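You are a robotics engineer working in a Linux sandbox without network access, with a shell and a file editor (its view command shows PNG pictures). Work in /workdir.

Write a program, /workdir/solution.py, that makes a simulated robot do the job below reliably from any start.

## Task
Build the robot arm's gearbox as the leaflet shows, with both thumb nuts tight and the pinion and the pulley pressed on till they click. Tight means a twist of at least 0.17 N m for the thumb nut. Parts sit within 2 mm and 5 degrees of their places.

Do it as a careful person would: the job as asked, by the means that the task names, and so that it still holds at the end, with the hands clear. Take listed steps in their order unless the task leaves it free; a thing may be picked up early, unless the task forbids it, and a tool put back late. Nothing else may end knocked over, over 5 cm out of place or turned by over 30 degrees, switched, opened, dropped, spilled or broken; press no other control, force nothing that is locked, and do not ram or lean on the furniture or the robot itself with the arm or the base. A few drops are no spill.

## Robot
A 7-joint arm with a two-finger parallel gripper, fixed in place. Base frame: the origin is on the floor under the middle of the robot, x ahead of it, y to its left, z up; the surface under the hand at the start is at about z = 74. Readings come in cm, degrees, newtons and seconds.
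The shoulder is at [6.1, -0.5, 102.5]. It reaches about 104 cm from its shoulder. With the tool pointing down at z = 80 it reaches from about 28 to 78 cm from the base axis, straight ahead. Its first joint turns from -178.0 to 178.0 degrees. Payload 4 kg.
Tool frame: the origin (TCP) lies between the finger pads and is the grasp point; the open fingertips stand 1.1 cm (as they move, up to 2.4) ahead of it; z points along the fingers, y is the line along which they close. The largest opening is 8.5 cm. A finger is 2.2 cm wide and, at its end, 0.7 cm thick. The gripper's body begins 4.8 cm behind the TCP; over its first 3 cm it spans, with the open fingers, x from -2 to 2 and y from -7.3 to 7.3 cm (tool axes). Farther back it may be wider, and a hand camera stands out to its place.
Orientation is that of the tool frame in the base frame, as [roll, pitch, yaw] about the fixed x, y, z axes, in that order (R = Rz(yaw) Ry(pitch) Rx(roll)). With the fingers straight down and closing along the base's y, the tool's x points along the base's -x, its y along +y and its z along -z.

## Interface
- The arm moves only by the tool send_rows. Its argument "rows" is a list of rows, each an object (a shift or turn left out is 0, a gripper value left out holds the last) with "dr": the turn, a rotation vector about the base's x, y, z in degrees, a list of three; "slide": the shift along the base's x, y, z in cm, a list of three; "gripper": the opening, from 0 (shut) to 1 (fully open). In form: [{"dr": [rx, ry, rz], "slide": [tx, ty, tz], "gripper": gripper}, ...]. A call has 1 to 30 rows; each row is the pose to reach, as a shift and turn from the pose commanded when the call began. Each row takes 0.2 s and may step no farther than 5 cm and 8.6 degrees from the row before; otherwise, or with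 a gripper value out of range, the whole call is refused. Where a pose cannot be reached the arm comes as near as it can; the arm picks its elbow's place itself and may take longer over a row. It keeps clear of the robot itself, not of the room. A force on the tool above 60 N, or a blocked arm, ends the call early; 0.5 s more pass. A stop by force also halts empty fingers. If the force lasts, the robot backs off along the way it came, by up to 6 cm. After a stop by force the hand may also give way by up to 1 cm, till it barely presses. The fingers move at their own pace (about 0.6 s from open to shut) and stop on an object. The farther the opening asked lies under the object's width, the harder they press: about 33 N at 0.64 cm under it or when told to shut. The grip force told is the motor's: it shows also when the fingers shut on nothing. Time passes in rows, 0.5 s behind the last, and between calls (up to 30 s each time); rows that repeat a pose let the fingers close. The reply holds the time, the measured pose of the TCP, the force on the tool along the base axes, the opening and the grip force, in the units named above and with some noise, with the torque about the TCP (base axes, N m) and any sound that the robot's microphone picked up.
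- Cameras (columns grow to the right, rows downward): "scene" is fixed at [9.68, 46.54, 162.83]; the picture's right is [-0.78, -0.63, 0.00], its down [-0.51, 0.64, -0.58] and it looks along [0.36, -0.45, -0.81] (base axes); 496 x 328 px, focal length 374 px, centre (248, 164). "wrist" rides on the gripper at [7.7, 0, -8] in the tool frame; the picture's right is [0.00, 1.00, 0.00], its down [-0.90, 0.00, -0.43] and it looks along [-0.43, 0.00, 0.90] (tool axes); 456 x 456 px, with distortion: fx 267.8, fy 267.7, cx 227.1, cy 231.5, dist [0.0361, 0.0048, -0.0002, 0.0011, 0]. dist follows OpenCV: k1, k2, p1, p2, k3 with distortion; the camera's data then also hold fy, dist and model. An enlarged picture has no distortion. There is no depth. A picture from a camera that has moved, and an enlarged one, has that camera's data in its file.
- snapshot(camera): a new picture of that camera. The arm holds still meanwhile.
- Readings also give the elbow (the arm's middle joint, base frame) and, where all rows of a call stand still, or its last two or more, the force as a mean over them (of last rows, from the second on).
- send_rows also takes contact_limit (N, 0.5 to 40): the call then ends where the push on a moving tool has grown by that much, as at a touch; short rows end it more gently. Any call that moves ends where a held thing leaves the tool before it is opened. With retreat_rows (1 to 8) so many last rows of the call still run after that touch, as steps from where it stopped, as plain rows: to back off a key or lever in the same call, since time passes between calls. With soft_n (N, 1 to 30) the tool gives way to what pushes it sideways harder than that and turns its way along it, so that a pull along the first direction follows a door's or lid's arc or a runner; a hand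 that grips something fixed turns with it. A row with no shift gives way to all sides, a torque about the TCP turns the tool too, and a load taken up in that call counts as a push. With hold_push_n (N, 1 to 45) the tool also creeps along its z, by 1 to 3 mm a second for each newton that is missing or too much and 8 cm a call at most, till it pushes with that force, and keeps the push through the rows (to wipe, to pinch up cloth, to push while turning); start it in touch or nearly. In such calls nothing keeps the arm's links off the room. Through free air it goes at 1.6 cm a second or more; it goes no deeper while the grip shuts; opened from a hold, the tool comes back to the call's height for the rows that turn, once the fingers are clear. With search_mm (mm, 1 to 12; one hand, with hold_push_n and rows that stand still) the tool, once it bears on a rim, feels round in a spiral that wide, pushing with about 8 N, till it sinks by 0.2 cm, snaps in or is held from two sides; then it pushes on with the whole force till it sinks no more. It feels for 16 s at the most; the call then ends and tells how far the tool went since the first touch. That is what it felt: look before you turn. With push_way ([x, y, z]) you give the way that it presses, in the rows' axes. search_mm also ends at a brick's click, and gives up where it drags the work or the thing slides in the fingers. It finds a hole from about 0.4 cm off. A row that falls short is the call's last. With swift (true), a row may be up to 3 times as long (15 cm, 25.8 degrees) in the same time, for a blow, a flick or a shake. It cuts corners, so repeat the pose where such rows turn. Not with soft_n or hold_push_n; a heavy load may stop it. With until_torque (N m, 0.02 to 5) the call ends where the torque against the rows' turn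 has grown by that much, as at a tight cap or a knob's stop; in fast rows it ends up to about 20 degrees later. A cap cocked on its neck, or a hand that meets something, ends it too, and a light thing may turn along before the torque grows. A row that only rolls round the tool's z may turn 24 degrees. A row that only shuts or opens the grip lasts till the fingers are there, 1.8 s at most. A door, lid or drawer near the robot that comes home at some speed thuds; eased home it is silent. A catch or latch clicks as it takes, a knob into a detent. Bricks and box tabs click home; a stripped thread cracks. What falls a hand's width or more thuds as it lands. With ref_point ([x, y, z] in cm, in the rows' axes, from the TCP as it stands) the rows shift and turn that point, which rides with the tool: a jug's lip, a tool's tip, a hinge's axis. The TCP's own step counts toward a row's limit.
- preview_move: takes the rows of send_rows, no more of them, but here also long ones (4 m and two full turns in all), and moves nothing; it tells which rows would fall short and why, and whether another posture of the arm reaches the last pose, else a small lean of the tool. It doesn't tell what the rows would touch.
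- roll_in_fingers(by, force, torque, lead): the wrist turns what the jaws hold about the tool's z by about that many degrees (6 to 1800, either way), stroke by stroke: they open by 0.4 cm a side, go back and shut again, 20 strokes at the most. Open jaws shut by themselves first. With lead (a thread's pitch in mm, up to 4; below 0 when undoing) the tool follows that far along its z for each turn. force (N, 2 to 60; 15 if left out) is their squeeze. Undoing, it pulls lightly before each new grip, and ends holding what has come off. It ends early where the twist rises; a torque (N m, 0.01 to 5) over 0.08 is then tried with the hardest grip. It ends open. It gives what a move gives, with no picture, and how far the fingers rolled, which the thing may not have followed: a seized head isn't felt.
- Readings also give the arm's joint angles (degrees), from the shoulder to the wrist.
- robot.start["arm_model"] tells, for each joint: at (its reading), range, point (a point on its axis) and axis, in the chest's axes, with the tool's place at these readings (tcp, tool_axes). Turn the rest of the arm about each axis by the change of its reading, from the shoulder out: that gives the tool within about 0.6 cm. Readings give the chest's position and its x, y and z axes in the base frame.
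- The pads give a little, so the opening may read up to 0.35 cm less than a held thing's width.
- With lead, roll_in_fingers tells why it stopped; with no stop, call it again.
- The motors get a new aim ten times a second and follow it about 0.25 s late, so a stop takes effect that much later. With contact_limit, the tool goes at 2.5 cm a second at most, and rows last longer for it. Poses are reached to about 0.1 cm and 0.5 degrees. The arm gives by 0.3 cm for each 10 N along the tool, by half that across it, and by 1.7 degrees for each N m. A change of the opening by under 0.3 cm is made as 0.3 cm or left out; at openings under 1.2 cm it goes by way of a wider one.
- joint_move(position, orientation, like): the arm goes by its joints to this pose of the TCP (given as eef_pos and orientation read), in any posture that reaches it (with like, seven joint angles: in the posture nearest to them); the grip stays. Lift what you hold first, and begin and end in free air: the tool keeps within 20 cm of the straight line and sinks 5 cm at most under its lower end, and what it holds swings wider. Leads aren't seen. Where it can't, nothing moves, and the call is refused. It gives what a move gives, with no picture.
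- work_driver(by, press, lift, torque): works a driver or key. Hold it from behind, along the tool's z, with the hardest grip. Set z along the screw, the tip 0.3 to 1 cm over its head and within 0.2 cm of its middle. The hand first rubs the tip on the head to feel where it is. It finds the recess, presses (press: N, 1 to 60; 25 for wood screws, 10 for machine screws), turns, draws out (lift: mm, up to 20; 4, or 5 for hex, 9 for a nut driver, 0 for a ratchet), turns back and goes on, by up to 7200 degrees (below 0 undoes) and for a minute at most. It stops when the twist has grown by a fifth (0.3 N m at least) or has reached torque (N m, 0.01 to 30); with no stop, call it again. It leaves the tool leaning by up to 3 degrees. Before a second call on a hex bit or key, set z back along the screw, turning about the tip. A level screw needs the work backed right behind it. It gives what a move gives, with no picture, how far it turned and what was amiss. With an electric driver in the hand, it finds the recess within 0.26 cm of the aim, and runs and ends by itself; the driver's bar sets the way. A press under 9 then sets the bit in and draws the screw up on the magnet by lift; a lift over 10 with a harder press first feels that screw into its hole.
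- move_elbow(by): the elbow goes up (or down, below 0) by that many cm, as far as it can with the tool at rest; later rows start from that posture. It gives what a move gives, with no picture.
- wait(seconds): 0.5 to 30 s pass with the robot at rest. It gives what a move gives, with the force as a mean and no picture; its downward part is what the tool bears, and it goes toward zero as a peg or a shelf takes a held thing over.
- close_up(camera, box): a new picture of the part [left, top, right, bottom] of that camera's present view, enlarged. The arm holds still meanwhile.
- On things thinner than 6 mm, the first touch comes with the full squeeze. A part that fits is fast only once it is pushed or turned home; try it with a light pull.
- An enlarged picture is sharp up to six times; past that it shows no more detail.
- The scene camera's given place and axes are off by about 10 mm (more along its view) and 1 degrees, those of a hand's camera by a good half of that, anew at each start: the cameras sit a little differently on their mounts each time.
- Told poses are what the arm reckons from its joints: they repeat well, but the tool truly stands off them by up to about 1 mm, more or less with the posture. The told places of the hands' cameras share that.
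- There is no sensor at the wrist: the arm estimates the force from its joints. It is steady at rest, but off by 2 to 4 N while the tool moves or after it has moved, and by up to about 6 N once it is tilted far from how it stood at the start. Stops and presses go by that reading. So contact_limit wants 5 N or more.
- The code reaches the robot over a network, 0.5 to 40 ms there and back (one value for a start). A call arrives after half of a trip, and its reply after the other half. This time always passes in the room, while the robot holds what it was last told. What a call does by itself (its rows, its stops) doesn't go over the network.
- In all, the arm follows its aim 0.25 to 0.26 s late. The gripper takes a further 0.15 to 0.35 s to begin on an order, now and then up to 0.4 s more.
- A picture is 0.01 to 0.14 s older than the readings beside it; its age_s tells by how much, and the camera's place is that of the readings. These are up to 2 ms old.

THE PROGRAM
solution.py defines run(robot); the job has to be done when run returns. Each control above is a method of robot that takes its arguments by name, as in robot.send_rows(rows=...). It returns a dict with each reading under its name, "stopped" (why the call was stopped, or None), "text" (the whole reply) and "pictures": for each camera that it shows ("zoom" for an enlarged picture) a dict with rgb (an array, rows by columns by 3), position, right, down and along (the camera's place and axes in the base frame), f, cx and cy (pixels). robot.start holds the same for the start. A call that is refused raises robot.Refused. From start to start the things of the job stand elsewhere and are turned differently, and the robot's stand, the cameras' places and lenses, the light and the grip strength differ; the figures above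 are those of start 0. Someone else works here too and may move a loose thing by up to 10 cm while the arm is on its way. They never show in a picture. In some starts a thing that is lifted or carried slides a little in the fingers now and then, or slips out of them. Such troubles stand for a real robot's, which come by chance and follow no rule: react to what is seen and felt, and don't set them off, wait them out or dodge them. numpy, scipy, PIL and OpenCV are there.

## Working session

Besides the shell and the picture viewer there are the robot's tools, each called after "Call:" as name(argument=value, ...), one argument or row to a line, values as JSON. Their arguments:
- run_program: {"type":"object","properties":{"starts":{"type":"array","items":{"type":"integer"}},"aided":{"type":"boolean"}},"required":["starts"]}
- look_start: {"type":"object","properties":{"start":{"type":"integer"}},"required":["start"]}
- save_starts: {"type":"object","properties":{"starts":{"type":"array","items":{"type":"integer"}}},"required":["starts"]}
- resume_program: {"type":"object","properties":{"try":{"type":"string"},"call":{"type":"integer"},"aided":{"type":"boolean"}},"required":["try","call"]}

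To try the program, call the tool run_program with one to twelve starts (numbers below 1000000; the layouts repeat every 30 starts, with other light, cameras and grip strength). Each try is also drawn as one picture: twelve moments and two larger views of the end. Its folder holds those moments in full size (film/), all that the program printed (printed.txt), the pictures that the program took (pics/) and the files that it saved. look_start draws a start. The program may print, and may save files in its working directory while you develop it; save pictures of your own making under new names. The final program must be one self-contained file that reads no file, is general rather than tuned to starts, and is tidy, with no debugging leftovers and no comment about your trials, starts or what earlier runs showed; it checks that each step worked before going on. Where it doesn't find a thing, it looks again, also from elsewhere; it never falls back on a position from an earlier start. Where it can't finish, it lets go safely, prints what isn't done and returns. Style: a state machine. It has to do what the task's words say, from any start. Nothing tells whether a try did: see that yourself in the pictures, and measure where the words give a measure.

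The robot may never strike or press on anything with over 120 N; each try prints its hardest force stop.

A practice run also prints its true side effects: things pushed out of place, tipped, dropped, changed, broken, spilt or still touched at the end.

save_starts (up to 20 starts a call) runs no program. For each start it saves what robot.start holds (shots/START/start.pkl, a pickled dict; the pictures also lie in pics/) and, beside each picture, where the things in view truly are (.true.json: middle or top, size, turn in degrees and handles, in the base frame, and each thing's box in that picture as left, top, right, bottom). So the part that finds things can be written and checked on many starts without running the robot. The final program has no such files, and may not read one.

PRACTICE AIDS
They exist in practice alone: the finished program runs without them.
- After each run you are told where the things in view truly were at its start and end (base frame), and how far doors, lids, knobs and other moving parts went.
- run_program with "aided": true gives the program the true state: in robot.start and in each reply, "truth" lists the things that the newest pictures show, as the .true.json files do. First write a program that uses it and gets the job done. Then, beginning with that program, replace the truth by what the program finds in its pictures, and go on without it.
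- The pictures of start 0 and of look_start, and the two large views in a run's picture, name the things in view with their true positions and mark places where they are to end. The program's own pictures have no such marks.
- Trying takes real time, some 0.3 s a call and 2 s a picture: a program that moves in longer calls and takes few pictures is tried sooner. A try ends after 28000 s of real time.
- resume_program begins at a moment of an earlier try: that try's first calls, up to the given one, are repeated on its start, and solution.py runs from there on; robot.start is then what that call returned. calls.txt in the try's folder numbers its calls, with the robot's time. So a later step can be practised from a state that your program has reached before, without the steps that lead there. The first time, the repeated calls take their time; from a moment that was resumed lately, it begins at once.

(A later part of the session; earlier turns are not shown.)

Call:
run_program(
  starts=[20,21,22,23,24,25,26,27,28,29],
)

```text
start 20: the program ran to its end; ended at 1029 s after 446 calls; force stops 0; side effects: none; picture: runs/037_start20/film.png
truly, at the start (base frame, cm): gearbox frame middle [55.4, 25.8, 80.0], turned -176.0 degrees; steel axle middle [64.5, 4.6, 77.3], turned -114.0 degrees; steel axle middle [62.7, 0.6, 77.3], turned -114.0 degrees; steel axle middle [60.9, -3.4, 77.3], turned -114.0 degrees; double gear middle [55.0, 12.9, 75.1], turned -2.0 degrees; double gear middle [42.1, 37.0, 75.1], turned -56.0 degrees; output gear middle [64.3, 37.7, 76.0], turned 114.0 degrees; short spacer middle [43.2, 6.6, 74.6], turned 48.0 degrees; short spacer middle [76.7, -1.3, 74.6], turned -174.0 degrees; long spacer middle [55.5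, 5.1, 75.2], turned -81.0 degrees; pillar middle [65.4, -17.5, 75.8], turned -121.0 degrees; pillar middle [71.1, 24.0, 75.8], turned 88.0 degrees; gearbox bridge middle [76.5, 18.0, 74.5], turned -92.0 degrees; ball bearing middle [66.4, 10.9, 74.5], turned -175.0 degrees; motor pinion middle [72.3, 31.8, 74.7], turned -94.0 degrees; thumb nut middle [59.6, -20.1, 74.7], turned -135.0 degrees
truly, at the end (base frame, cm): gearbox frame middle [55.5, 25.8, 80.0], turned -176.0 degrees; steel axle middle [54.3, 25.7, 81.9], turned -141.0 degrees; double gear middle [57.7, 25.9, 81.4], turned -26.0 degrees; double gear middle [54.3, 25.7, 82.6], turned -103.0 degrees; output gear middle [51.0, 25.5, 84.7], turned 93.0 degrees; pillar middle [46.3, 25.1, 82.0], turned -102.0 degrees; pillar middle [64.7, 26.5, 82.0], turned 81.0 degrees; gearbox bridge middle [55.5, 25.8, 84.4], turned -176.0 degrees; ball bearing middle [50.9, 25.5, 84.9], turned 161.0 degrees; motor pinion middle [61.1, 26.2, 81.0], turned -68.0 degrees; thumb nut middle [46.3, 25.1, 85.6], turned -126.0 degrees; thumb nut middle [64.7, 26.5, 85.6], turned 127.0 degrees; belt pulley middle [51.0, 25.5, 86.3], turned 94.0 degrees
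The gearbox is built.

start 21: the program ran to its end; ended at 1118 s after 475 calls; force stops 0; side effects: none; picture: runs/037_start21/film.png
truly, at the start (base frame, cm): gearbox frame middle [57.5, 3.0, 80.0], turned -90.0 degrees; steel axle middle [49.6, -16.5, 77.3], turned -107.0 degrees; steel axle middle [48.3, -20.7, 77.3], turned -107.0 degrees; steel axle middle [47.0, -24.9, 77.3], turned -107.0 degrees; double gear middle [47.1, -5.3, 75.1], turned -86.0 degrees; double gear middle [49.7, 33.4, 75.1], turned 125.0 degrees; output gear middle [36.1, 26.6, 76.0], turned 43.0 degrees; short spacer middle [67.1, -16.0, 74.6], turned 45.0 degrees; short spacer middle [65.8, -20.9, 74.6], turned 120.0 degrees; long spacer middle [71.0, -6.8, 75.2], turned 149.0 degrees; pillar middle [65.4, -5.0, 75.8], turned -23.0 degrees; pillar middle [73.1, -23.4, 75.8], turned -162.0 degrees; gearbox bridge middle [69.4, 10.1, 74.5], turned 84.0 degrees; ball bearing middle [81.1, 32.9, 74.5], turned -82.0 degrees; motor pinion middle [74.4, 26.9, 74.7], turned -127.0 degrees; thumb nut middle [74.4, -28.0, 74.7], turned -25.0 degrees
truly, at the end (base frame, cm): gearbox frame middle [57.5, 2.9, 80.0], turned -90.0 degrees; steel axle middle [57.5, 5.1, 81.9], turned 43.0 degrees; steel axle middle [57.6, 1.7, 81.9], turned 42.0 degrees; double gear middle [57.5, 5.2, 81.4], turned 46.0 degrees; double gear middle [57.6, 1.7, 82.6], turned 171.0 degrees; output gear middle [57.5, -1.7, 84.7], turned -94.0 degrees; pillar middle [57.6, -6.3, 82.0], turned 137.0 degrees; gearbox bridge middle [57.6, 2.9, 84.4], turned -90.0 degrees; ball bearing middle [57.6, -1.7, 84.9], turned 158.0 degrees; thumb nut middle [57.5, -6.3, 85.6], turned -115.0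 degrees; thumb nut middle [57.5, 12.1, 85.6], turned -10.0 degrees; belt pulley middle [57.5, -1.7, 86.3], turned -111.0 degrees; axle rack middle [48.3, -20.7, 74.9], turned -107.0 degrees
thumb nut 1: the fingers missed the thumb nut
bearing: stopped in row 8: the held thing left the tool; the commanded pose is now the measured one
The gearbox is built.

start 22: the program ran to its end; ended at 1089 s after 476 calls; force stops 0; side effects: none; picture: runs/037_start22/film.png
truly, at the start (base frame, cm): gearbox frame middle [52.5, 23.0, 80.0], turned -90.0 degrees; steel axle middle [51.0, 3.2, 77.3], turned -83.0 degrees; steel axle middle [51.6, -1.1, 77.3], turned -83.0 degrees; steel axle middle [52.1, -5.5, 77.3], turned -83.0 degrees; double gear middle [38.1, 29.0, 75.1], turned -115.0 degrees; double gear middle [57.8, 48.7, 75.1], turned 166.0 degrees; output gear middle [70.7, 36.8, 76.0], turned -57.0 degrees; short spacer middle [45.7, 8.1, 74.6], turned 180.0 degrees; short spacer middle [61.7, 4.2, 74.6], turned 148.0 degrees; long spacer middle [69.5, 22.0, 75.2], turned 26.0 degrees; pillar middle [70.6, 16.8, 75.8], turned 168.0 degrees; pillar middle [38.7, 10.0, 75.8], turned 92.0 degrees; gearbox bridge middle [62.7, 17.7, 74.5], turned -86.0 degrees; ball bearing middle [45.7, 38.5, 74.5], turned 47.0 degrees; motor pinion middle [69.0, 27.0, 74.7], turned 95.0 degrees; thumb nut middle [63.5, 33.1, 74.7], turned -75.0 degrees
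truly, at the end (base frame, cm): gearbox frame middle [52.5, 23.0, 80.0], turned -90.0 degrees; steel axle middle [52.5, 25.2, 81.9], turned 48.0 degrees; steel axle middle [52.5, 21.8, 81.9], turned 48.0 degrees; double gear middle [52.5, 25.2, 81.4], turned -59.0 degrees; double gear middle [52.5, 21.8, 82.6], turned -163.0 degrees; output gear middle [52.5, 18.4, 84.7], turned 0.0 degrees; pillar middle [52.5, 13.8, 82.0], turned -146.0 degrees; gearbox bridge middle [52.5, 23.0, 84.4], turned -90.0 degrees; ball bearing middle [52.5, 18.4, 84.9], turned 36.0 degrees; thumb nut middle [52.5, 32.2, 85.6], turned -32.0 degrees; thumb nut middle [52.5, 13.8, 85.6], turned 46.0 degrees; belt pulley middle [52.5, 18.4, 86.3], turned -134.0 degrees; axle rack middle [51.5, -1.1, 74.9], turned -82.0 degrees
pinion: the pinion is not where it was
pinion: the fingers could not get round the pinion
The gearbox is built.

start 23: the program ran to its end; ended at 1120 s after 484 calls; force stops 0; side effects: none; picture: runs/037_start23/film.png
truly, at the start (base frame, cm): gearbox frame middle [57.5, 18.0, 80.0], turned -90.0 degrees; steel axle middle [47.0, 0.2, 77.3], turned -76.0 degrees; steel axle middle [48.1, -4.0, 77.3], turned -76.0 degrees; steel axle middle [49.2, -8.3, 77.3], turned -76.0 degrees; double gear middle [36.2, 23.1, 75.1], turned -96.0 degrees; double gear middle [62.5, 48.4, 75.1], turned -112.0 degrees; output gear middle [44.7, 46.5, 76.0], turned 32.0 degrees; short spacer middle [66.0, -2.3, 74.6], turned 179.0 degrees; short spacer middle [56.7, -7.4, 74.6], turned 115.0 degrees; long spacer middle [74.7, -13.6, 75.2], turned 94.0 degrees; pillar middle [72.6, -8.3, 75.8], turned -157.0 degrees; pillar middle [69.1, -13.6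, 75.8], turned 134.0 degrees; gearbox bridge middle [71.3, 19.6, 74.5], turned -126.0 degrees; ball bearing middle [72.0, 38.2, 74.5], turned 114.0 degrees; motor pinion middle [77.3, 47.4, 74.7], turned 107.0 degrees; thumb nut middle [59.7, 2.9, 74.7], turned -131.0 degrees
truly, at the end (base frame, cm): gearbox frame middle [57.4, 17.9, 80.0], turned -89.0 degrees; steel axle middle [57.4, 16.7, 81.9], turned 46.0 degrees; double gear middle [57.3, 20.1, 81.4], turned -58.0 degrees; double gear middle [57.4, 16.7, 82.6], turned -57.0 degrees; output gear middle [57.4, 13.3, 84.7], turned 78.0 degrees; pillar middle [57.3, 27.1, 82.0], turned -57.0 degrees; gearbox bridge middle [57.3, 17.9, 84.4], turned -89.0 degrees; ball bearing middle [57.4, 13.3, 84.9], turned 177.0 degrees; thumb nut middle [57.5, 8.7, 85.6], turned 7.0 degrees; thumb nut middle [57.2, 27.1, 85.6], turned 43.0 degrees; belt pulley middle [57.4, 13.3, 86.3], turned 176.0 degrees; axle rack middle [48.1, -4.1, 74.9], turned -76.0 degrees
The gearbox is built.

start 24: the program ran to its end; ended at 977 s after 424 calls; force stops 0; side effects: none; picture: runs/037_start24/film.png
truly, at the start (base frame, cm): gearbox frame middle [45.5, 2.5, 80.0], turned 23.0 degrees; steel axle middle [54.8, -12.3, 77.3], turned -92.0 degrees; double gear middle [67.8, 25.4, 75.1], turned 18.0 degrees; double gear middle [33.5, 32.8, 75.1], turned -48.0 degrees; output gear middle [58.9, 45.3, 76.0], turned 150.0 degrees; short spacer middle [70.4, -16.9, 74.6], turned -164.0 degrees; long spacer middle [45.6, -13.2, 75.2], turned 101.0 degrees; pillar middle [44.6, -23.8, 75.8], turned 38.0 degrees; pillar middle [42.7, -9.0, 75.8], turned 37.0 degrees; gearbox bridge middle [67.5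, -0.4, 74.5], turned -127.0 degrees; ball bearing middle [58.6, 27.6, 74.5], turned 170.0 degrees; motor pinion middle [43.5, 22.3, 74.7], turned 134.0 degrees; thumb nut middle [38.2, -23.4, 74.7], turned -171.0 degrees; thumb nut middle [55.7, 18.6, 74.7], turned 133.0 degrees; belt pulley middle [64.3, 34.5, 74.7], turned -44.0 degrees; motor shaft middle [40.3, 0.3, 80.9], turned to 0.0 degrees (shut 0.0, open 360.0)
truly, at the end (base frame, cm): gearbox frame middle [45.4, 2.6, 80.0], turned 22.0 degrees; steel axle middle [43.4, 1.7, 81.9], turned -20.0 degrees; steel axle middle [46.5, 3.0, 81.9], turned -20.0 degrees; double gear middle [43.4, 1.8, 81.4], turned 23.0 degrees; double gear middle [46.5, 3.0, 82.6], turned -84.0 degrees; output gear middle [49.7, 4.3, 84.7], turned 141.0 degrees; pillar middle [54.0, 6.0, 82.0], turned 94.0 degrees; pillar middle [36.9, -0.9, 82.0], turned 79.0 degrees; gearbox bridge middle [45.4, 2.5, 84.4], turned 22.0 degrees; ball bearing middle [49.7, 4.3, 84.9], turned 161.0 degrees; motor pinion middle [40.2, 0.4, 81.0], turned 129.0 degrees; thumb nut middle [53.9, 6.0, 85.6], turned -126.0 degrees; thumb nut middle [36.9, -0.9, 85.6], turned 116.0 degrees; belt pulley middle [49.7, 4.3, 86.3], turned -53.0 degrees; axle rack middle [54.6, -16.7, 74.9], turned -92.0 degrees
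truly, parts that move: motor shaft turns from 0 (shut) to 360 (open) degrees: 0 at the start, 0 to 0 on the way, 0 at the end
The gearbox is built.

start 25: the program ran to its end; ended at 1023 s after 446 calls; force stops 0; side effects: none; picture: runs/037_start25/film.png
truly, at the start (base frame, cm): gearbox frame middle [44.5, 11.0, 80.0], turned -6.0 degrees; steel axle middle [52.2, -2.5, 77.3], turned -74.0 degrees; steel axle middle [53.4, -6.8, 77.3], turned -74.0 degrees; steel axle middle [54.6, -11.0, 77.3], turned -74.0 degrees; double gear middle [40.6, 23.3, 75.1], turned 99.0 degrees; double gear middle [48.3, 30.8, 75.1], turned 176.0 degrees; output gear middle [55.0, 20.7, 76.0], turned -98.0 degrees; short spacer middle [66.5, -1.7, 74.6], turned -11.0 degrees; short spacer middle [73.1, -5.3, 74.6], turned -17.0 degrees; long spacer middle [68.3, -9.7, 75.2], turned 103.0 degrees; pillar middle [37.1, 2.6, 75.8], turned 28.0 degrees; pillar middle [60.0, -5.2, 75.8], turned -20.0 degrees; gearbox bridge middle [62.8, 14.0, 74.5], turned -85.0 degrees; ball bearing middle [55.1, 43.0, 74.5], turned 82.0 degrees; motor pinion middle [72.4, 11.2, 74.7], turned 150.0 degrees; thumb nut middle [72.2, 18.9, 74.7], turned -30.0 degrees
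truly, at the end (base frame, cm): gearbox frame middle [44.5, 11.1, 80.0], turned -7.0 degrees; steel axle middle [42.3, 11.3, 81.9], turned -51.0 degrees; steel axle middle [45.7, 11.0, 81.9], turned -51.0 degrees; double gear middle [42.3, 11.3, 81.4], turned 67.0 degrees; double gear middle [45.7, 11.0, 82.6], turned 143.0 degrees; output gear middle [49.1, 10.5, 84.7], turned -129.0 degrees; pillar middle [35.4, 12.1, 82.0], turned 90.0 degrees; pillar middle [53.7, 10.0, 82.0], turned -14.0 degrees; gearbox bridge middle [44.5, 11.0, 84.4], turned -7.0 degrees; ball bearing middle [49.1, 10.5, 84.9], turned 38.0 degrees; motor pinion middle [38.9, 11.7, 81.0], turned 137.0 degrees; thumb nut middle [35.4, 12.1, 85.6], turned 127.0 degrees; thumb nut middle [53.6, 10.0, 85.6], turned -22.0 degrees; belt pulley middle [49.1, 10.5, 86.3], turned 170.0 degrees; axle rack middle [53.4, -6.8, 74.9], turned -74.0 degrees
The gearbox is built.

start 26: the program ran to its end; ended at 1046 s after 462 calls; force stops 0; side effects: none; picture: runs/037_start26/film.png
truly, at the start (base frame, cm): gearbox frame middle [54.1, -4.1, 80.0], turned 164.0 degrees; steel axle middle [61.4, -15.9, 77.3], turned -92.0 degrees; steel axle middle [61.2, -20.3, 77.3], turned -92.0 degrees; steel axle middle [61.1, -24.7, 77.3], turned -92.0 degrees; double gear middle [71.5, 29.9, 75.1], turned -75.0 degrees; double gear middle [61.2, 38.8, 75.1], turned -39.0 degrees; output gear middle [60.7, 7.8, 76.0], turned -121.0 degrees; short spacer middle [72.8, -13.3, 74.6], turned 167.0 degrees; long spacer middle [42.2, -14.9, 75.2], turned 37.0 degrees; pillar middle [82.5, -2.2, 75.8], turned -83.0 degrees; pillar middle [66.7, -33.8, 75.8], turned 110.0 degrees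; gearbox bridge middle [73.2, 0.8, 74.5], turned 92.0 degrees; ball bearing middle [72.5, -23.3, 74.5], turned 3.0 degrees; motor pinion middle [51.3, 11.6, 74.7], turned -83.0 degrees; thumb nut middle [68.8, -17.7, 74.7], turned 133.0 degrees; thumb nut middle [74.1, -30.7, 74.7], turned -49.0 degrees
truly, at the end (base frame, cm): gearbox frame middle [54.0, -4.1, 80.0], turned 164.0 degrees; steel axle middle [56.2, -4.7, 81.9], turned -51.0 degrees; steel axle middle [52.9, -3.7, 81.9], turned -58.0 degrees; double gear middle [56.2, -4.7, 81.4], turned -121.0 degrees; double gear middle [52.9, -3.7, 82.6], turned -93.0 degrees; output gear middle [49.7, -2.8, 84.7], turned -148.0 degrees; pillar middle [45.2, -1.5, 82.0], turned 121.0 degrees; gearbox bridge middle [54.0, -4.1, 84.4], turned 164.0 degrees; ball bearing middle [49.7, -2.8, 84.9], turned 6.0 degrees; motor pinion middle [59.4, -5.7, 81.0], turned -124.0 degrees; thumb nut middle [62.9, -6.7, 85.6], turned 121.0 degrees; thumb nut middle [45.2, -1.5, 85.6], turned -52.0 degrees; belt pulley middle [49.7, -2.8, 86.3], turned 57.0 degrees; axle rack middle [61.2, -20.3, 74.9], turned -92.0 degrees
truly, parts that move: motor shaft turns from 0 (shut) to 360 (open) degrees: 0 at the start, 0 to 0 on the way, 0 at the end
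The gearbox is built.

start 27: the program ran to its end; ended at 2848 s after 1707 calls; force stops 0; side effects: none; picture: runs/037_start27/film.png
truly, at the start (base frame, cm): gearbox frame middle [57.5, 3.0, 80.0], turned -90.0 degrees; steel axle middle [52.6, -13.5, 77.3], turned -89.0 degrees; steel axle middle [52.7, -17.9, 77.3], turned -89.0 degrees; steel axle middle [52.7, -22.3, 77.3], turned -89.0 degrees; double gear middle [46.5, 7.6, 75.1], turned -99.0 degrees; double gear middle [53.7, 30.5, 75.1], turned -91.0 degrees; output gear middle [82.5, 29.3, 76.0], turned 153.0 degrees; short spacer middle [67.3, -13.2, 74.6], turned 55.0 degrees; short spacer middle [64.1, -24.0, 74.6], turned 40.0 degrees; long spacer middle [47.8, -2.6, 75.2], turned -166.0 degrees; pillar middle [72.5, -22.9, 75.8], turned -107.0 degrees; pillar middle [68.6, -1.8, 75.8], turned -14.0 degrees; gearbox bridge middle [75.1, -2.5, 74.5], turned 87.0 degrees; ball bearing middle [71.5, 19.1, 74.5], turned 35.0 degrees; motor pinion middle [40.4, 13.8, 74.7], turned 80.0 degrees; thumb nut middle [59.3, -26.7, 74.7], turned 31.0 degrees
truly, at the end (base frame, cm): gearbox frame middle [57.5, 3.0, 80.0], turned -90.0 degrees; steel axle middle [57.5, 5.2, 81.9], turned 42.0 degrees; steel axle middle [57.5, 1.8, 81.9], turned 51.0 degrees; steel axle middle [57.5, -1.6, 81.9], turned -146.0 degrees; double gear middle [57.5, 5.3, 81.4], turned -60.0 degrees; double gear middle [53.7, 30.5, 75.1], turned -91.0 degrees; output gear middle [82.5, 29.3, 76.0], turned 153.0 degrees; short spacer middle [81.1, -12.1, 74.7], turned 91.0 degrees; short spacer middle [64.1, -24.0, 74.6], turned 40.0 degrees; long spacer middle [47.8, -2.6, 75.2], turned -166.0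 degrees; pillar middle [72.5, -22.9, 75.8], turned -107.0 degrees; pillar middle [68.6, -1.8, 75.8], turned -14.0 degrees; gearbox bridge middle [75.1, -2.5, 74.5], turned 87.0 degrees; ball bearing middle [71.5, 19.1, 74.5], turned 35.0 degrees; motor pinion middle [57.5, 8.6, 81.0], turned 162.0 degrees; thumb nut middle [59.3, -26.7, 74.7], turned 31.0 degrees
spacer on axle 2: stopped in row 4: the held thing left the tool; the commanded pose is now the measured one
spacer on axle 2: the fingers missed the short spacer
spacer on axle 2: the fingers could not get round the short spacer
spacer on axle 2: the fingers could not get round the short spacer
spacer on axle 2: the fingers could not get round the short spacer
spacer on axle 2: the fingers could not get round the short spacer
spacer on axle 2: the fingers could not get round the short spacer
spacer on axle 2: the fingers could not get round the short spacer
spacer on axle 2: the fingers could not get round the short spacer
spacer on axle 2: the fingers could not get round the short spacer
spacer on axle 2: the fingers could not get round the short spacer
spacer on axle 2: the fingers could not get round the short spacer
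spacer on axle 2: the fingers could not get round the short spacer
spacer on axle 2: the fingers could not get round the short spacer
spacer on axle 2: the fingers could not get round the short spacer
Not done: spacer on axle 2, spacer on axle 3, gear on axle 2, spacer on axle 1, output gear, pillar 1, pillar 2, bridge, thumb nut 1, thumb nut 2, bearing, pulley

start 28: the program ran to its end; ended at 1015 s after 446 calls; force stops 0; side effects: none; picture: runs/037_start28/film.png
truly, at the start (base frame, cm): gearbox frame middle [55.3, -0.2, 80.0], turned 0.0 degrees; steel axle middle [54.0, -17.9, 77.3], turned -64.0 degrees; steel axle middle [55.9, -21.9, 77.3], turned -64.0 degrees; steel axle middle [57.9, -25.8, 77.3], turned -64.0 degrees; double gear middle [68.4, 29.3, 75.1], turned -65.0 degrees; double gear middle [39.4, 10.7, 75.1], turned 99.0 degrees; output gear middle [59.6, 38.8, 76.0], turned -72.0 degrees; short spacer middle [47.7, 7.6, 74.6], turned -69.0 degrees; short spacer middle [49.8, 17.8, 74.6], turned -91.0 degrees; long spacer middle [73.6, -20.7, 75.2], turned -136.0 degrees; pillar middle [47.5, 12.3, 75.8], turned 40.0 degrees; pillar middle [63.7, -28.8, 75.8], turned -137.0 degrees; gearbox bridge middle [75.1, -1.2, 74.5], turned -87.0 degrees; ball bearing middle [57.2, 30.4, 74.5], turned -112.0 degrees; motor pinion middle [74.2, 18.1, 74.7], turned -129.0 degrees; thumb nut middle [63.8, -10.9, 74.7], turned -60.0 degrees
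truly, at the end (base frame, cm): gearbox frame middle [55.3, -0.2, 80.0], turned 0.0 degrees; steel axle middle [53.1, -0.2, 81.9], turned -44.0 degrees; steel axle middle [56.5, -0.2, 81.9], turned -44.0 degrees; double gear middle [56.5, -0.2, 82.6], turned -107.0 degrees; double gear middle [53.1, -0.2, 81.4], turned 74.0 degrees; output gear middle [59.9, -0.2, 84.7], turned -105.0 degrees; pillar middle [46.1, -0.1, 82.0], turned 23.0 degrees; pillar middle [64.5, -0.2, 82.0], turned -112.0 degrees; gearbox bridge middle [55.3, -0.2, 84.4], turned 0.0 degrees; ball bearing middle [59.9, -0.2, 84.9], turned -143.0 degrees; motor pinion middle [49.7, -0.1, 81.0], turned -178.0 degrees; thumb nut middle [46.1, -0.1, 85.6], turned -77.0 degrees; thumb nut middle [64.5, -0.2, 85.6], turned -129.0 degrees; belt pulley middle [59.9, -0.2, 86.3], turned 70.0 degrees; axle rack middle [55.9, -21.8, 74.9], turned -63.0 degrees
gear on axle 2: the fingers missed the double gear
The gearbox is built.

start 29: the program ran to its end; ended at 1098 s after 472 calls; force stops 0; side effects: none; picture: runs/037_start29/film.png
truly, at the start (base frame, cm): gearbox frame middle [57.5, 13.0, 80.0], turned -90.0 degrees; steel axle middle [60.4, -8.1, 77.3], turned -95.0 degrees; steel axle middle [60.0, -12.5, 77.3], turned -95.0 degrees; steel axle middle [59.7, -16.9, 77.3], turned -95.0 degrees; double gear middle [40.3, 7.1, 75.1], turned -93.0 degrees; double gear middle [70.8, 34.3, 75.1], turned 158.0 degrees; output gear middle [67.8, 44.8, 76.0], turned 31.0 degrees; short spacer middle [81.1, -17.8, 74.6], turned 27.0 degrees; short spacer middle [54.9, -8.5, 74.6], turned 35.0 degrees; long spacer middle [68.1, -12.1, 75.2], turned -60.0 degrees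; pillar middle [50.9, -1.7, 75.8], turned 12.0 degrees; pillar middle [67.9, -20.5, 75.8], turned -124.0 degrees; gearbox bridge middle [71.8, 13.6, 74.5], turned 54.0 degrees; ball bearing middle [59.9, 52.1, 74.5], turned 92.0 degrees; motor pinion middle [49.1, 13.4, 74.7], turned 95.0 degrees; thumb nut middle [42.2, 13.8, 74.7], turned 175.0 degrees
truly, at the end (base frame, cm): gearbox frame middle [57.5, 13.0, 80.0], turned -90.0 degrees; steel axle middle [57.5, 15.2, 81.9], turned 43.0 degrees; steel axle middle [57.5, 11.8, 81.9], turned 45.0 degrees; double gear middle [57.6, 15.2, 81.4], turned -15.0 degrees; double gear middle [57.6, 11.8, 82.6], turned -120.0 degrees; output gear middle [57.5, 8.4, 84.7], turned 88.0 degrees; pillar middle [57.6, 3.8, 82.0], turned -14.0 degrees; gearbox bridge middle [57.6, 13.0, 84.4], turned -90.0 degrees; ball bearing middle [57.6, 8.4, 84.9], turned 141.0 degrees; thumb nut middle [57.5, 22.2, 85.6], turned -132.0 degrees; thumb nut middle [57.6, 3.8, 85.6], turned -102.0 degrees; belt pulley middle [57.5, 8.4, 86.3], turned 157.0 degrees; axle rack middle [60.0, -12.5, 74.9], turned -94.0 degrees
The gearbox is built.
```

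```bash
cd /workdir; md5sum solution.py dev/final_v1.py; ls runs/037_start27 runs/037_start27/pics | head -20; ls runs/037_start27/pics | wc -l; sed -n 170,300p runs/037_start27/calls.txt | tr '\n' ';' | cut -c1-3500
```

```text
be7f0862123589a95fcb138178b66f6c  solution.py
be7f0862123589a95fcb138178b66f6c  dev/final_v1.py
runs/037_start27:
calls.txt
film
film.png
pics
printed.txt
solution.py

runs/037_start27/pics:
000_scene.json
000_scene.png
000_wrist.json
000_wrist.png
004_wrist.json
004_wrist.png
006_wrist.json
006_wrist.png
008_wrist.json
008_wrist.png
011_wrist.json
1752
170 278.1 s send_rows;171 278.1 s close_up;172 280.2 s send_rows;173 281.5 s send_rows;174 282.8 s send_rows;175 282.9 s close_up;176 284.1 s send_rows;177 285.4 s send_rows;178 286.4 s send_rows;179 288.9 s send_rows;180 288.9 s snapshot;181 288.9 s close_up;182 292.0 s send_rows;183 292.0 s close_up;184 293.9 s send_rows;185 294.0 s close_up;186 295.2 s send_rows;187 295.2 s close_up;188 300.0 s send_rows;189 302.1 s send_rows;190 305.6 s move_elbow;191 307.3 s send_rows;192 308.5 s send_rows;193 309.6 s send_rows;194 310.7 s send_rows;195 314.0 s send_rows;196 316.2 s move_elbow;197 316.2 s snapshot;198 316.2 s close_up;199 318.7 s send_rows;200 318.8 s close_up;201 320.9 s send_rows;202 320.9 s close_up;203 322.5 s send_rows;204 322.5 s close_up;205 327.4 s send_rows;206 327.4 s snapshot;207 327.5 s close_up;208 329.8 s send_rows;209 329.9 s close_up;210 331.8 s send_rows;211 331.8 s close_up;212 333.1 s send_rows;213 333.1 s close_up;214 337.9 s send_rows;215 338.0 s snapshot;216 338.0 s close_up;217 340.5 s send_rows;218 340.5 s close_up;219 342.6 s send_rows;220 342.6 s close_up;221 343.9 s send_rows;222 343.9 s close_up;223 349.7 s send_rows;224 349.7 s close_up;225 352.9 s send_rows;226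 356.1 s send_rows;227 356.1 s close_up;228 360.2 s send_rows;229 360.2 s close_up;230 365.6 s send_rows;231 365.7 s snapshot;232 365.7 s close_up;233 366.1 s close_up;234 370.0 s send_rows;235 370.0 s snapshot;236 370.1 s close_up;237 370.5 s close_up;238 375.6 s send_rows;239 375.6 s close_up;240 378.7 s send_rows;241 381.8 s send_rows;242 381.8 s close_up;243 385.3 s send_rows;244 385.3 s close_up;245 392.4 s send_rows;246 392.4 s close_up;247 395.7 s send_rows;248 398.8 s send_rows;249 398.8 s close_up;250 402.2 s send_rows;251 402.2 s close_up;252 409.3 s send_rows;253 410.6 s move_elbow;254 410.6 s close_up;255 413.7 s send_rows;256 416.8 s send_rows;257 416.8 s close_up;258 420.2 s send_rows;259 420.2 s close_up;260 426.2 s send_rows;261 426.2 s close_up;262 429.6 s send_rows;263 429.6 s close_up;264 433.3 s send_rows;265 436.8 s send_rows;266 438.2 s move_elbow;267 438.2 s close_up;268 444.6 s send_rows;269 444.6 s snapshot;270 446.4 s send_rows;271 446.4 s snapshot;272 448.1 s send_rows;273 448.2 s snapshot;274 450.1 s send_rows;275 450.1 s snapshot;276 450.2 s close_up;277 450.6 s close_up;278 451.0 s close_up;279 453.8 s send_rows;280 453.9 s snapshot;281 453.9 s close_up;282 456.0 s send_rows;283 456.0 s snapshot;284 456.1 s close_up;285 456.5 s close_up;286 458.6 s send_rows;287 458.6 s snapshot;288 458.7 s close_up;289 459.1 s close_up;290 462.0 s send_rows;291 462.0 s snapshot;292 462.0 s close_up;293 465.1 s send_rows;294 465.1 s snapshot;295 465.2 s close_up;296 467.3 s send_rows;297 467.4 s snapshot;298 469.9 s send_rows;299 469.9 s snapshot;300 471.5 s send_rows;
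```

View /workdir/runs/037_start27/film.png

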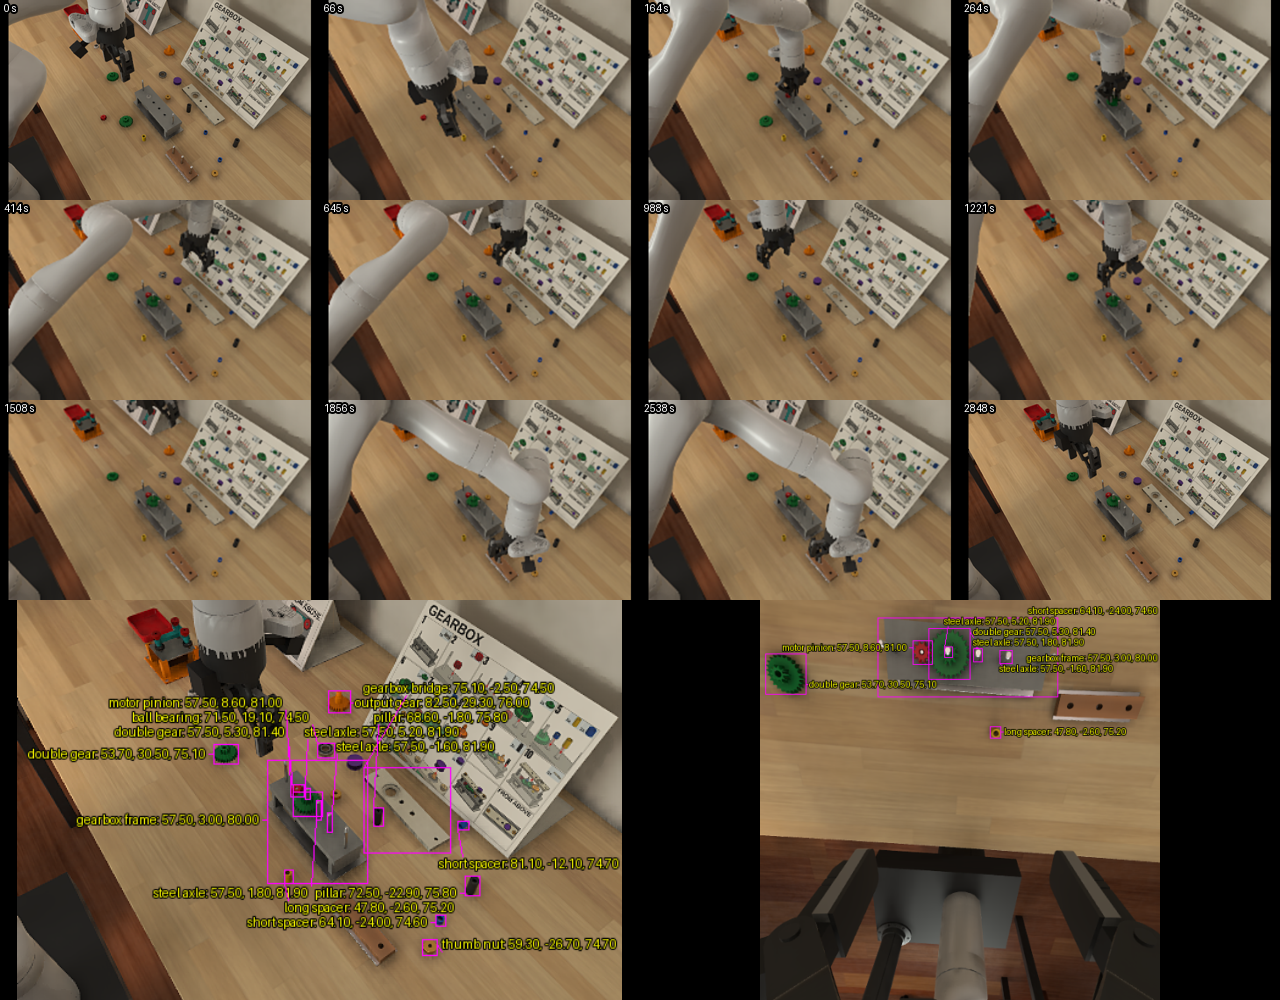

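View /workdir/runs/037_start21/film.png

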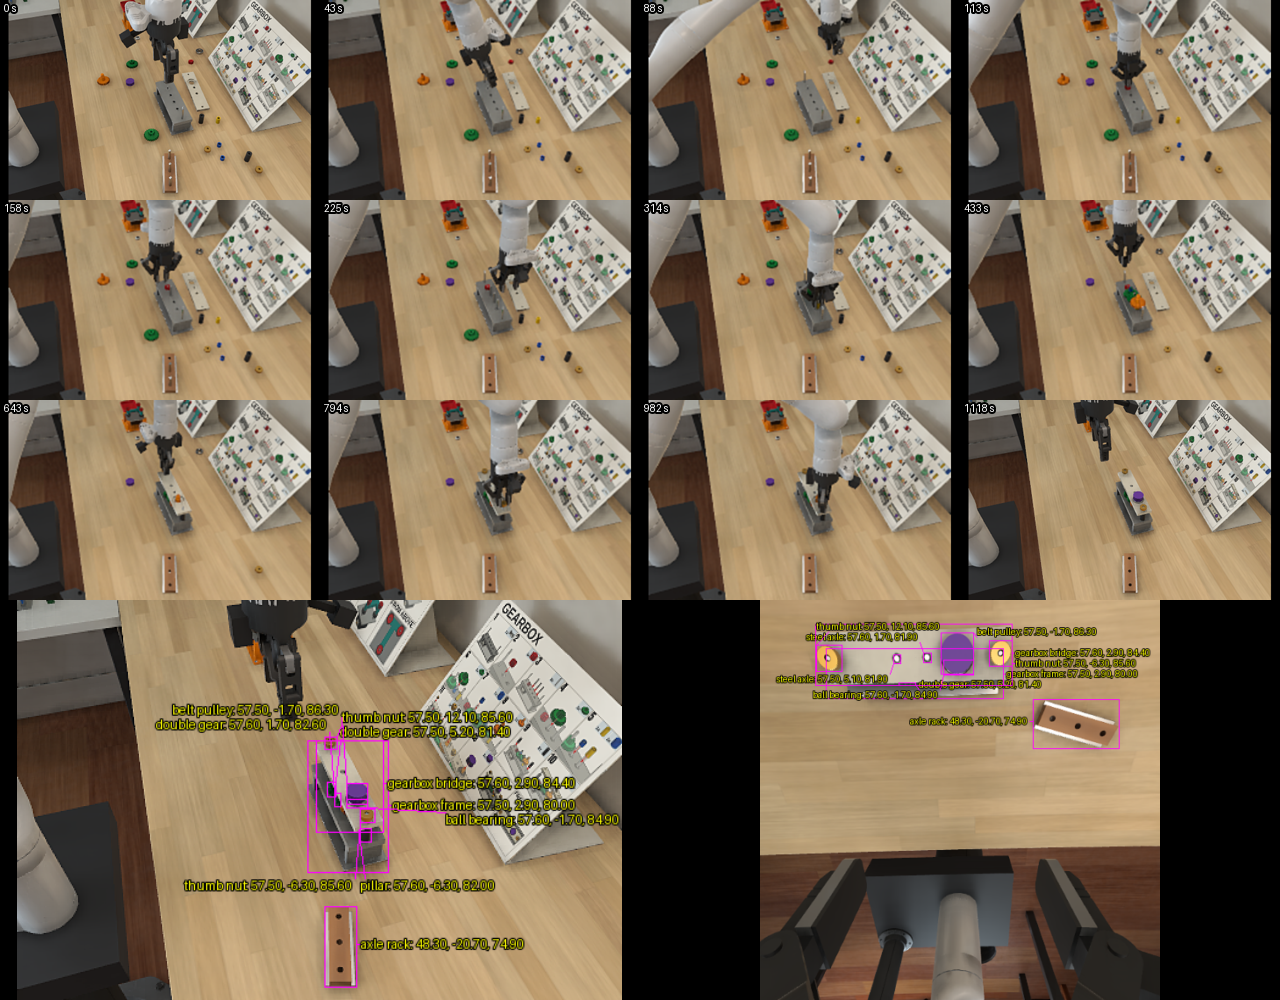

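```bash
cd /workdir/dev; cat mont.py | head -30; cat xlib.py | head -60; head -30 t12.py; cat ../runs/037_start27/pics/004_wrist.json | head -c 700; ls ../runs/037_start27/pics | grep png | tail -12 | tr '\n' ' '
```

```text
import sys,pickle,cv2,numpy as np
def mont(ims,cols,size=456,labels=None):
    out=[]
    for i,im in enumerate(ims):
        im=cv2.resize(im,(size,int(size*im.shape[0]/im.shape[1])),interpolation=cv2.INTER_AREA if size<im.shape[1] else cv2.INTER_CUBIC)
        c=np.zeros((size,size,3),np.uint8); c[:im.shape[0]]=im[:size]
        if labels: cv2.putText(c,str(labels[i]),(4,16),0,0.5,(0,0,0),3); cv2.putText(c,str(labels[i]),(4,16),0,0.5,(255,255,0),1)
        out.append(c)
    while len(out)%cols: out.append(np.zeros_like(out[0]))
    return np.vstack([np.hstack(out[i:i+cols]) for i in range(0,len(out),cols)])
def save(name,im): cv2.imwrite('/workdir/pics/'+name+'.png',im[:,:,::-1])
import glob
def picfile(run,n):
    d=f'/workdir/runs/{run}/'
    calls=[int(l[1:l.index(']')]) for l in open(d+'replies.txt') if l[0]=='[' and l.split()[1] in('snapshot','close_up')]
    files=sorted((f for f in glob.glob(d+'pics/*.png') if not f.split('/')[-1].startswith('000_')),key=lambda f:int(f.split('/')[-1].split('_')[0]))
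    assert len(files)==len(calls),(len(files),len(calls))
    return files[calls.index(n)]
import numpy as np, pickle, math
from scipy.spatial.transform import Rotation as Ro
np.set_printoptions(precision=3,suppress=True,linewidth=200)
CAM_P=np.array([7.7,0,-8.0]); CAM_R=np.array([[0,1,0],[-.9026,0,-.4305],[-.4305,0,.9026]]).T
def rv(v): return Ro.from_rotvec(np.radians(v)).as_matrix()
def down(yaw):
    c,s=math.cos(math.radians(yaw)),math.sin(math.radians(yaw))
    return np.array([[c,s,0],[s,-c,0],[0,0,-1.0]])
class X:
    def __init__(s,robot):
        s.robot=robot; s.log=[]; s.take(robot.start)
    def take(s,r,tag=''):
        if 'eef_pos' in r:
            s.r=r; s.p=np.array(r['eef_pos'],float); s.R=Ro.from_euler('xyz',r['orientation'],degrees=True).as_matrix(); s.q=np.array(r['joint angles'])
        s.log.append((tag,r)); return r
    def go(s,p,R=None,grip=None,step=4.5,hold=0,**kw):
        R=s.R if R is None else R
        d=np.array(p,float)-s.p; w=np.degrees(Ro.from_matrix(R@s.R.T).as_rotvec())
        n=max(1,math.ceil(np.linalg.norm(d)/step),math.ceil(np.linalg.norm(w)/8.3))
        rows=[{'slide':list(d*i/n),'dr':list(w*i/n)} for i in range(1,n+1)]
        rows+= [dict(rows[-1])]*hold
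        if grip is not None:
            for r in rows: r['gripper']=grip
        r=s.take(s.robot.send_rows(rows=rows[:30],**kw),'go')
        if r['stopped']: print('STOP',r['stopped'])
        return r
    def err(s,p,R): return s.p-p, np.degrees(Ro.from_matrix(s.R@R.T).as_rotvec())
    def jm(s,p,R,like=None):
        kw={} if like is None else {'like':list(map(float,like))}
        return s.take(s.robot.joint_move(position=list(map(float,p)),orientation=list(Ro.from_matrix(R).as_euler('xyz',degrees=True)),**kw),'jm')
    def snap(s,tag=''): return s.take(s.robot.snapshot(camera='wrist'),tag)
    def zoom(s,P,size,tag=''):
        c=CAM_R.T@(s.R.T@(np.array(P)-s.p)-CAM_P)
        u,v=227.1+267.8*c[0]/c[2],231.5+267.8*c[1]/c[2]; h=max(38,267.8*size/2/c[2])
        u=min(max(u,h),456-h); v=min(max(v,h),456-h)
        return s.take(s.robot.close_up(camera='wrist',box=[u-h,v-h,u+h,v+h]),tag)
    def view(s,P,dist,yaw,ang,tilt=0):
        # camera sees P from 'ang' degrees off the vertical
        R=down(yaw)@rv([0,-tilt,0])
        x=down(yaw)[:,0]
        cam=np.array(P)+dist*(x*math.sin(math.radians(ang))+np.array([0,0,1])*math.cos(math.radians(ang)))
        return cam-R@CAM_P,R
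    def save(s): pickle.dump(s.log,open('log.pkl','wb'))
exec(open('/workdir/dev/tl.py').read())
import re
for run in ['028_start32','028_start37','028_start44']:
    log=open(f'/workdir/runs/{run}/log.txt').read()
    m=re.findall(r'mount \[(.*?)\] \[(.*?)\] (\S+)',log)[-1]
    mount=np.array(m[0].split(),float); pos=np.array(m[1].split(),float); yaw=float(m[2])
    for n,count in zip([int(x) for x in re.findall(r'\[(\d+)\] GEARBOX',log)],(0,10,15)):
        calls=[int(x) for x in re.findall(r'\[(\d+)\] snapshot',open(f'/workdir/runs/{run}/replies.txt').read())]
        try: views=[View(loadpic(run,k),mount) for k in [c for c in calls if c<=n][-3:]]
        except Exception as e: print('no pic',run,n,e); continue
        for v in views: v.blind[330:]=True
        box=Thing('frame',pos,turn(UP*yaw),shape=Assembly([Thing('frame',np.zeros(3))]+[Thing(s.kind,[s.x,0,s.seat]) for s in STEPS[:count]]))
        t0=time.time(); b=find_moved(views,box,[])
        print(run,n,count,box.local(b.position),round(wrap(b.yaw-yaw),1),round(b.score,2),round(time.time()-t0))
{"position": [44.52, -17.09, 119.33], "right": [-0.4082, -0.9129, -0.0003], "down": [-0.8828, 0.3948, 0.2546], "along": [-0.2322, 0.1042, -0.9671], "f": 267.8, "cx": 227.1, "cy": 231.5, "fy": 267.7, "dist": [0.0361, 0.0048, -0.0002, 0.0011, 0], "model": "radial", "age_s": 0.027}975_zoom.png 976_zoom.png 978_zoom.png 981_zoom.png 983_zoom.png 985_zoom.png 988_zoom.png 990_zoom.png 992_zoom.png 995_zoom.png 997_zoom.png 999_zoom.png 
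```

```bash
cd /workdir; md5sum solution.py dev/final_v1.py; wc -l solution.py; ls dev; ls runs | tail -15
```

```text
be7f0862123589a95fcb138178b66f6c  solution.py
be7f0862123589a95fcb138178b66f6c  dev/final_v1.py
2091 solution.py
V0.pkl
bak1
bak2
bak3
bak4
build.sh
c1.py
c2.py
cal.pkl
d0.py
d1.py
dbg.py
e1.py
e2.py
e3.py
e4.py
e5.py
ed.py
f1.py
f2.py
f3.py
final_v1.py
g1.py
g2.py
k1.py
m1.py
mont.py
p0_base.py
p1_arm.py
p2_shapes.py
p3_vision.py
p4_eyes.py
p5_room.py
p6_survey.py
p7_job.py
sk.py
t1.py
t10.py
t11.py
t12.py
t2.py
t3.py
t4.py
t5.py
t6.py
t7.py
t8.py
t9.py
tl.py
x1.py
x2.py
x3.py
x4.py
x5.py
x6.py
x7.py
xlib.py
036_start72
036_start73
036_start74
036_start75
036_start77
037_start20
037_start21
037_start22
037_start23
037_start24
037_start25
037_start26
037_start27
037_start28
037_start29
```

```bash
cd /workdir; ls runs/037_start27 | head -30; cat runs/037_start27/printed.txt | head -80; cat dev/tl.py
```

```text
calls.txt
film
film.png
pics
printed.txt
solution.py
spacer on axle 2: stopped in row 4: the held thing left the tool; the commanded pose is now the measured one
spacer on axle 2: the fingers missed the short spacer
spacer on axle 2: the fingers could not get round the short spacer
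spacer on axle 2: the fingers could not get round the short spacer
spacer on axle 2: the fingers could not get round the short spacer
spacer on axle 2: the fingers could not get round the short spacer
spacer on axle 2: the fingers could not get round the short spacer
spacer on axle 2: the fingers could not get round the short spacer
spacer on axle 2: the fingers could not get round the short spacer
spacer on axle 2: the fingers could not get round the short spacer
spacer on axle 2: the fingers could not get round the short spacer
spacer on axle 2: the fingers could not get round the short spacer
spacer on axle 2: the fingers could not get round the short spacer
spacer on axle 2: the fingers could not get round the short spacer
spacer on axle 2: the fingers could not get round the short spacer
Not done: spacer on axle 2, spacer on axle 3, gear on axle 2, spacer on axle 1, output gear, pillar 1, pillar 2, bridge, thumb nut 1, thumb nut 2, bearing, pulley
import sys,glob,pickle,time,json; sys.path.insert(0,'/workdir/dev')
from mont import mont,save,picfile
OFFLINE=True
for _f in sorted(glob.glob('/workdir/dev/p[0-9]_*.py'))+['/workdir/dev/dbg.py']: exec(compile(open(_f).read(),_f,'exec'))
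np.set_printoptions(precision=3,suppress=True,linewidth=200)
def draw(view,things,screens=(),g=0.75,up=1):
    im=np.clip(255*(view.rgb/255.)**g,0,255).astype(np.uint8).copy()
    if up!=1: im=cv2.resize(im,None,fx=up,fy=up,interpolation=cv2.INTER_CUBIC)
    for t in things:
        if t is None: continue
        for u in (view.project(t.edges(view.eye,screens)[0])+.5)*up-.5:
            if abs(u).max()<3000: cv2.circle(im,(int(round(u[0])),int(round(u[1]))),1 if up==1 else 0,(255,0,255),-1)
    return im
def loadpic(run,n):
    f=picfile(run,n)
    p=json.load(open(f[:-4]+'.json')); p['rgb']=cv2.imread(f)[:,:,::-1].copy(); return p
```

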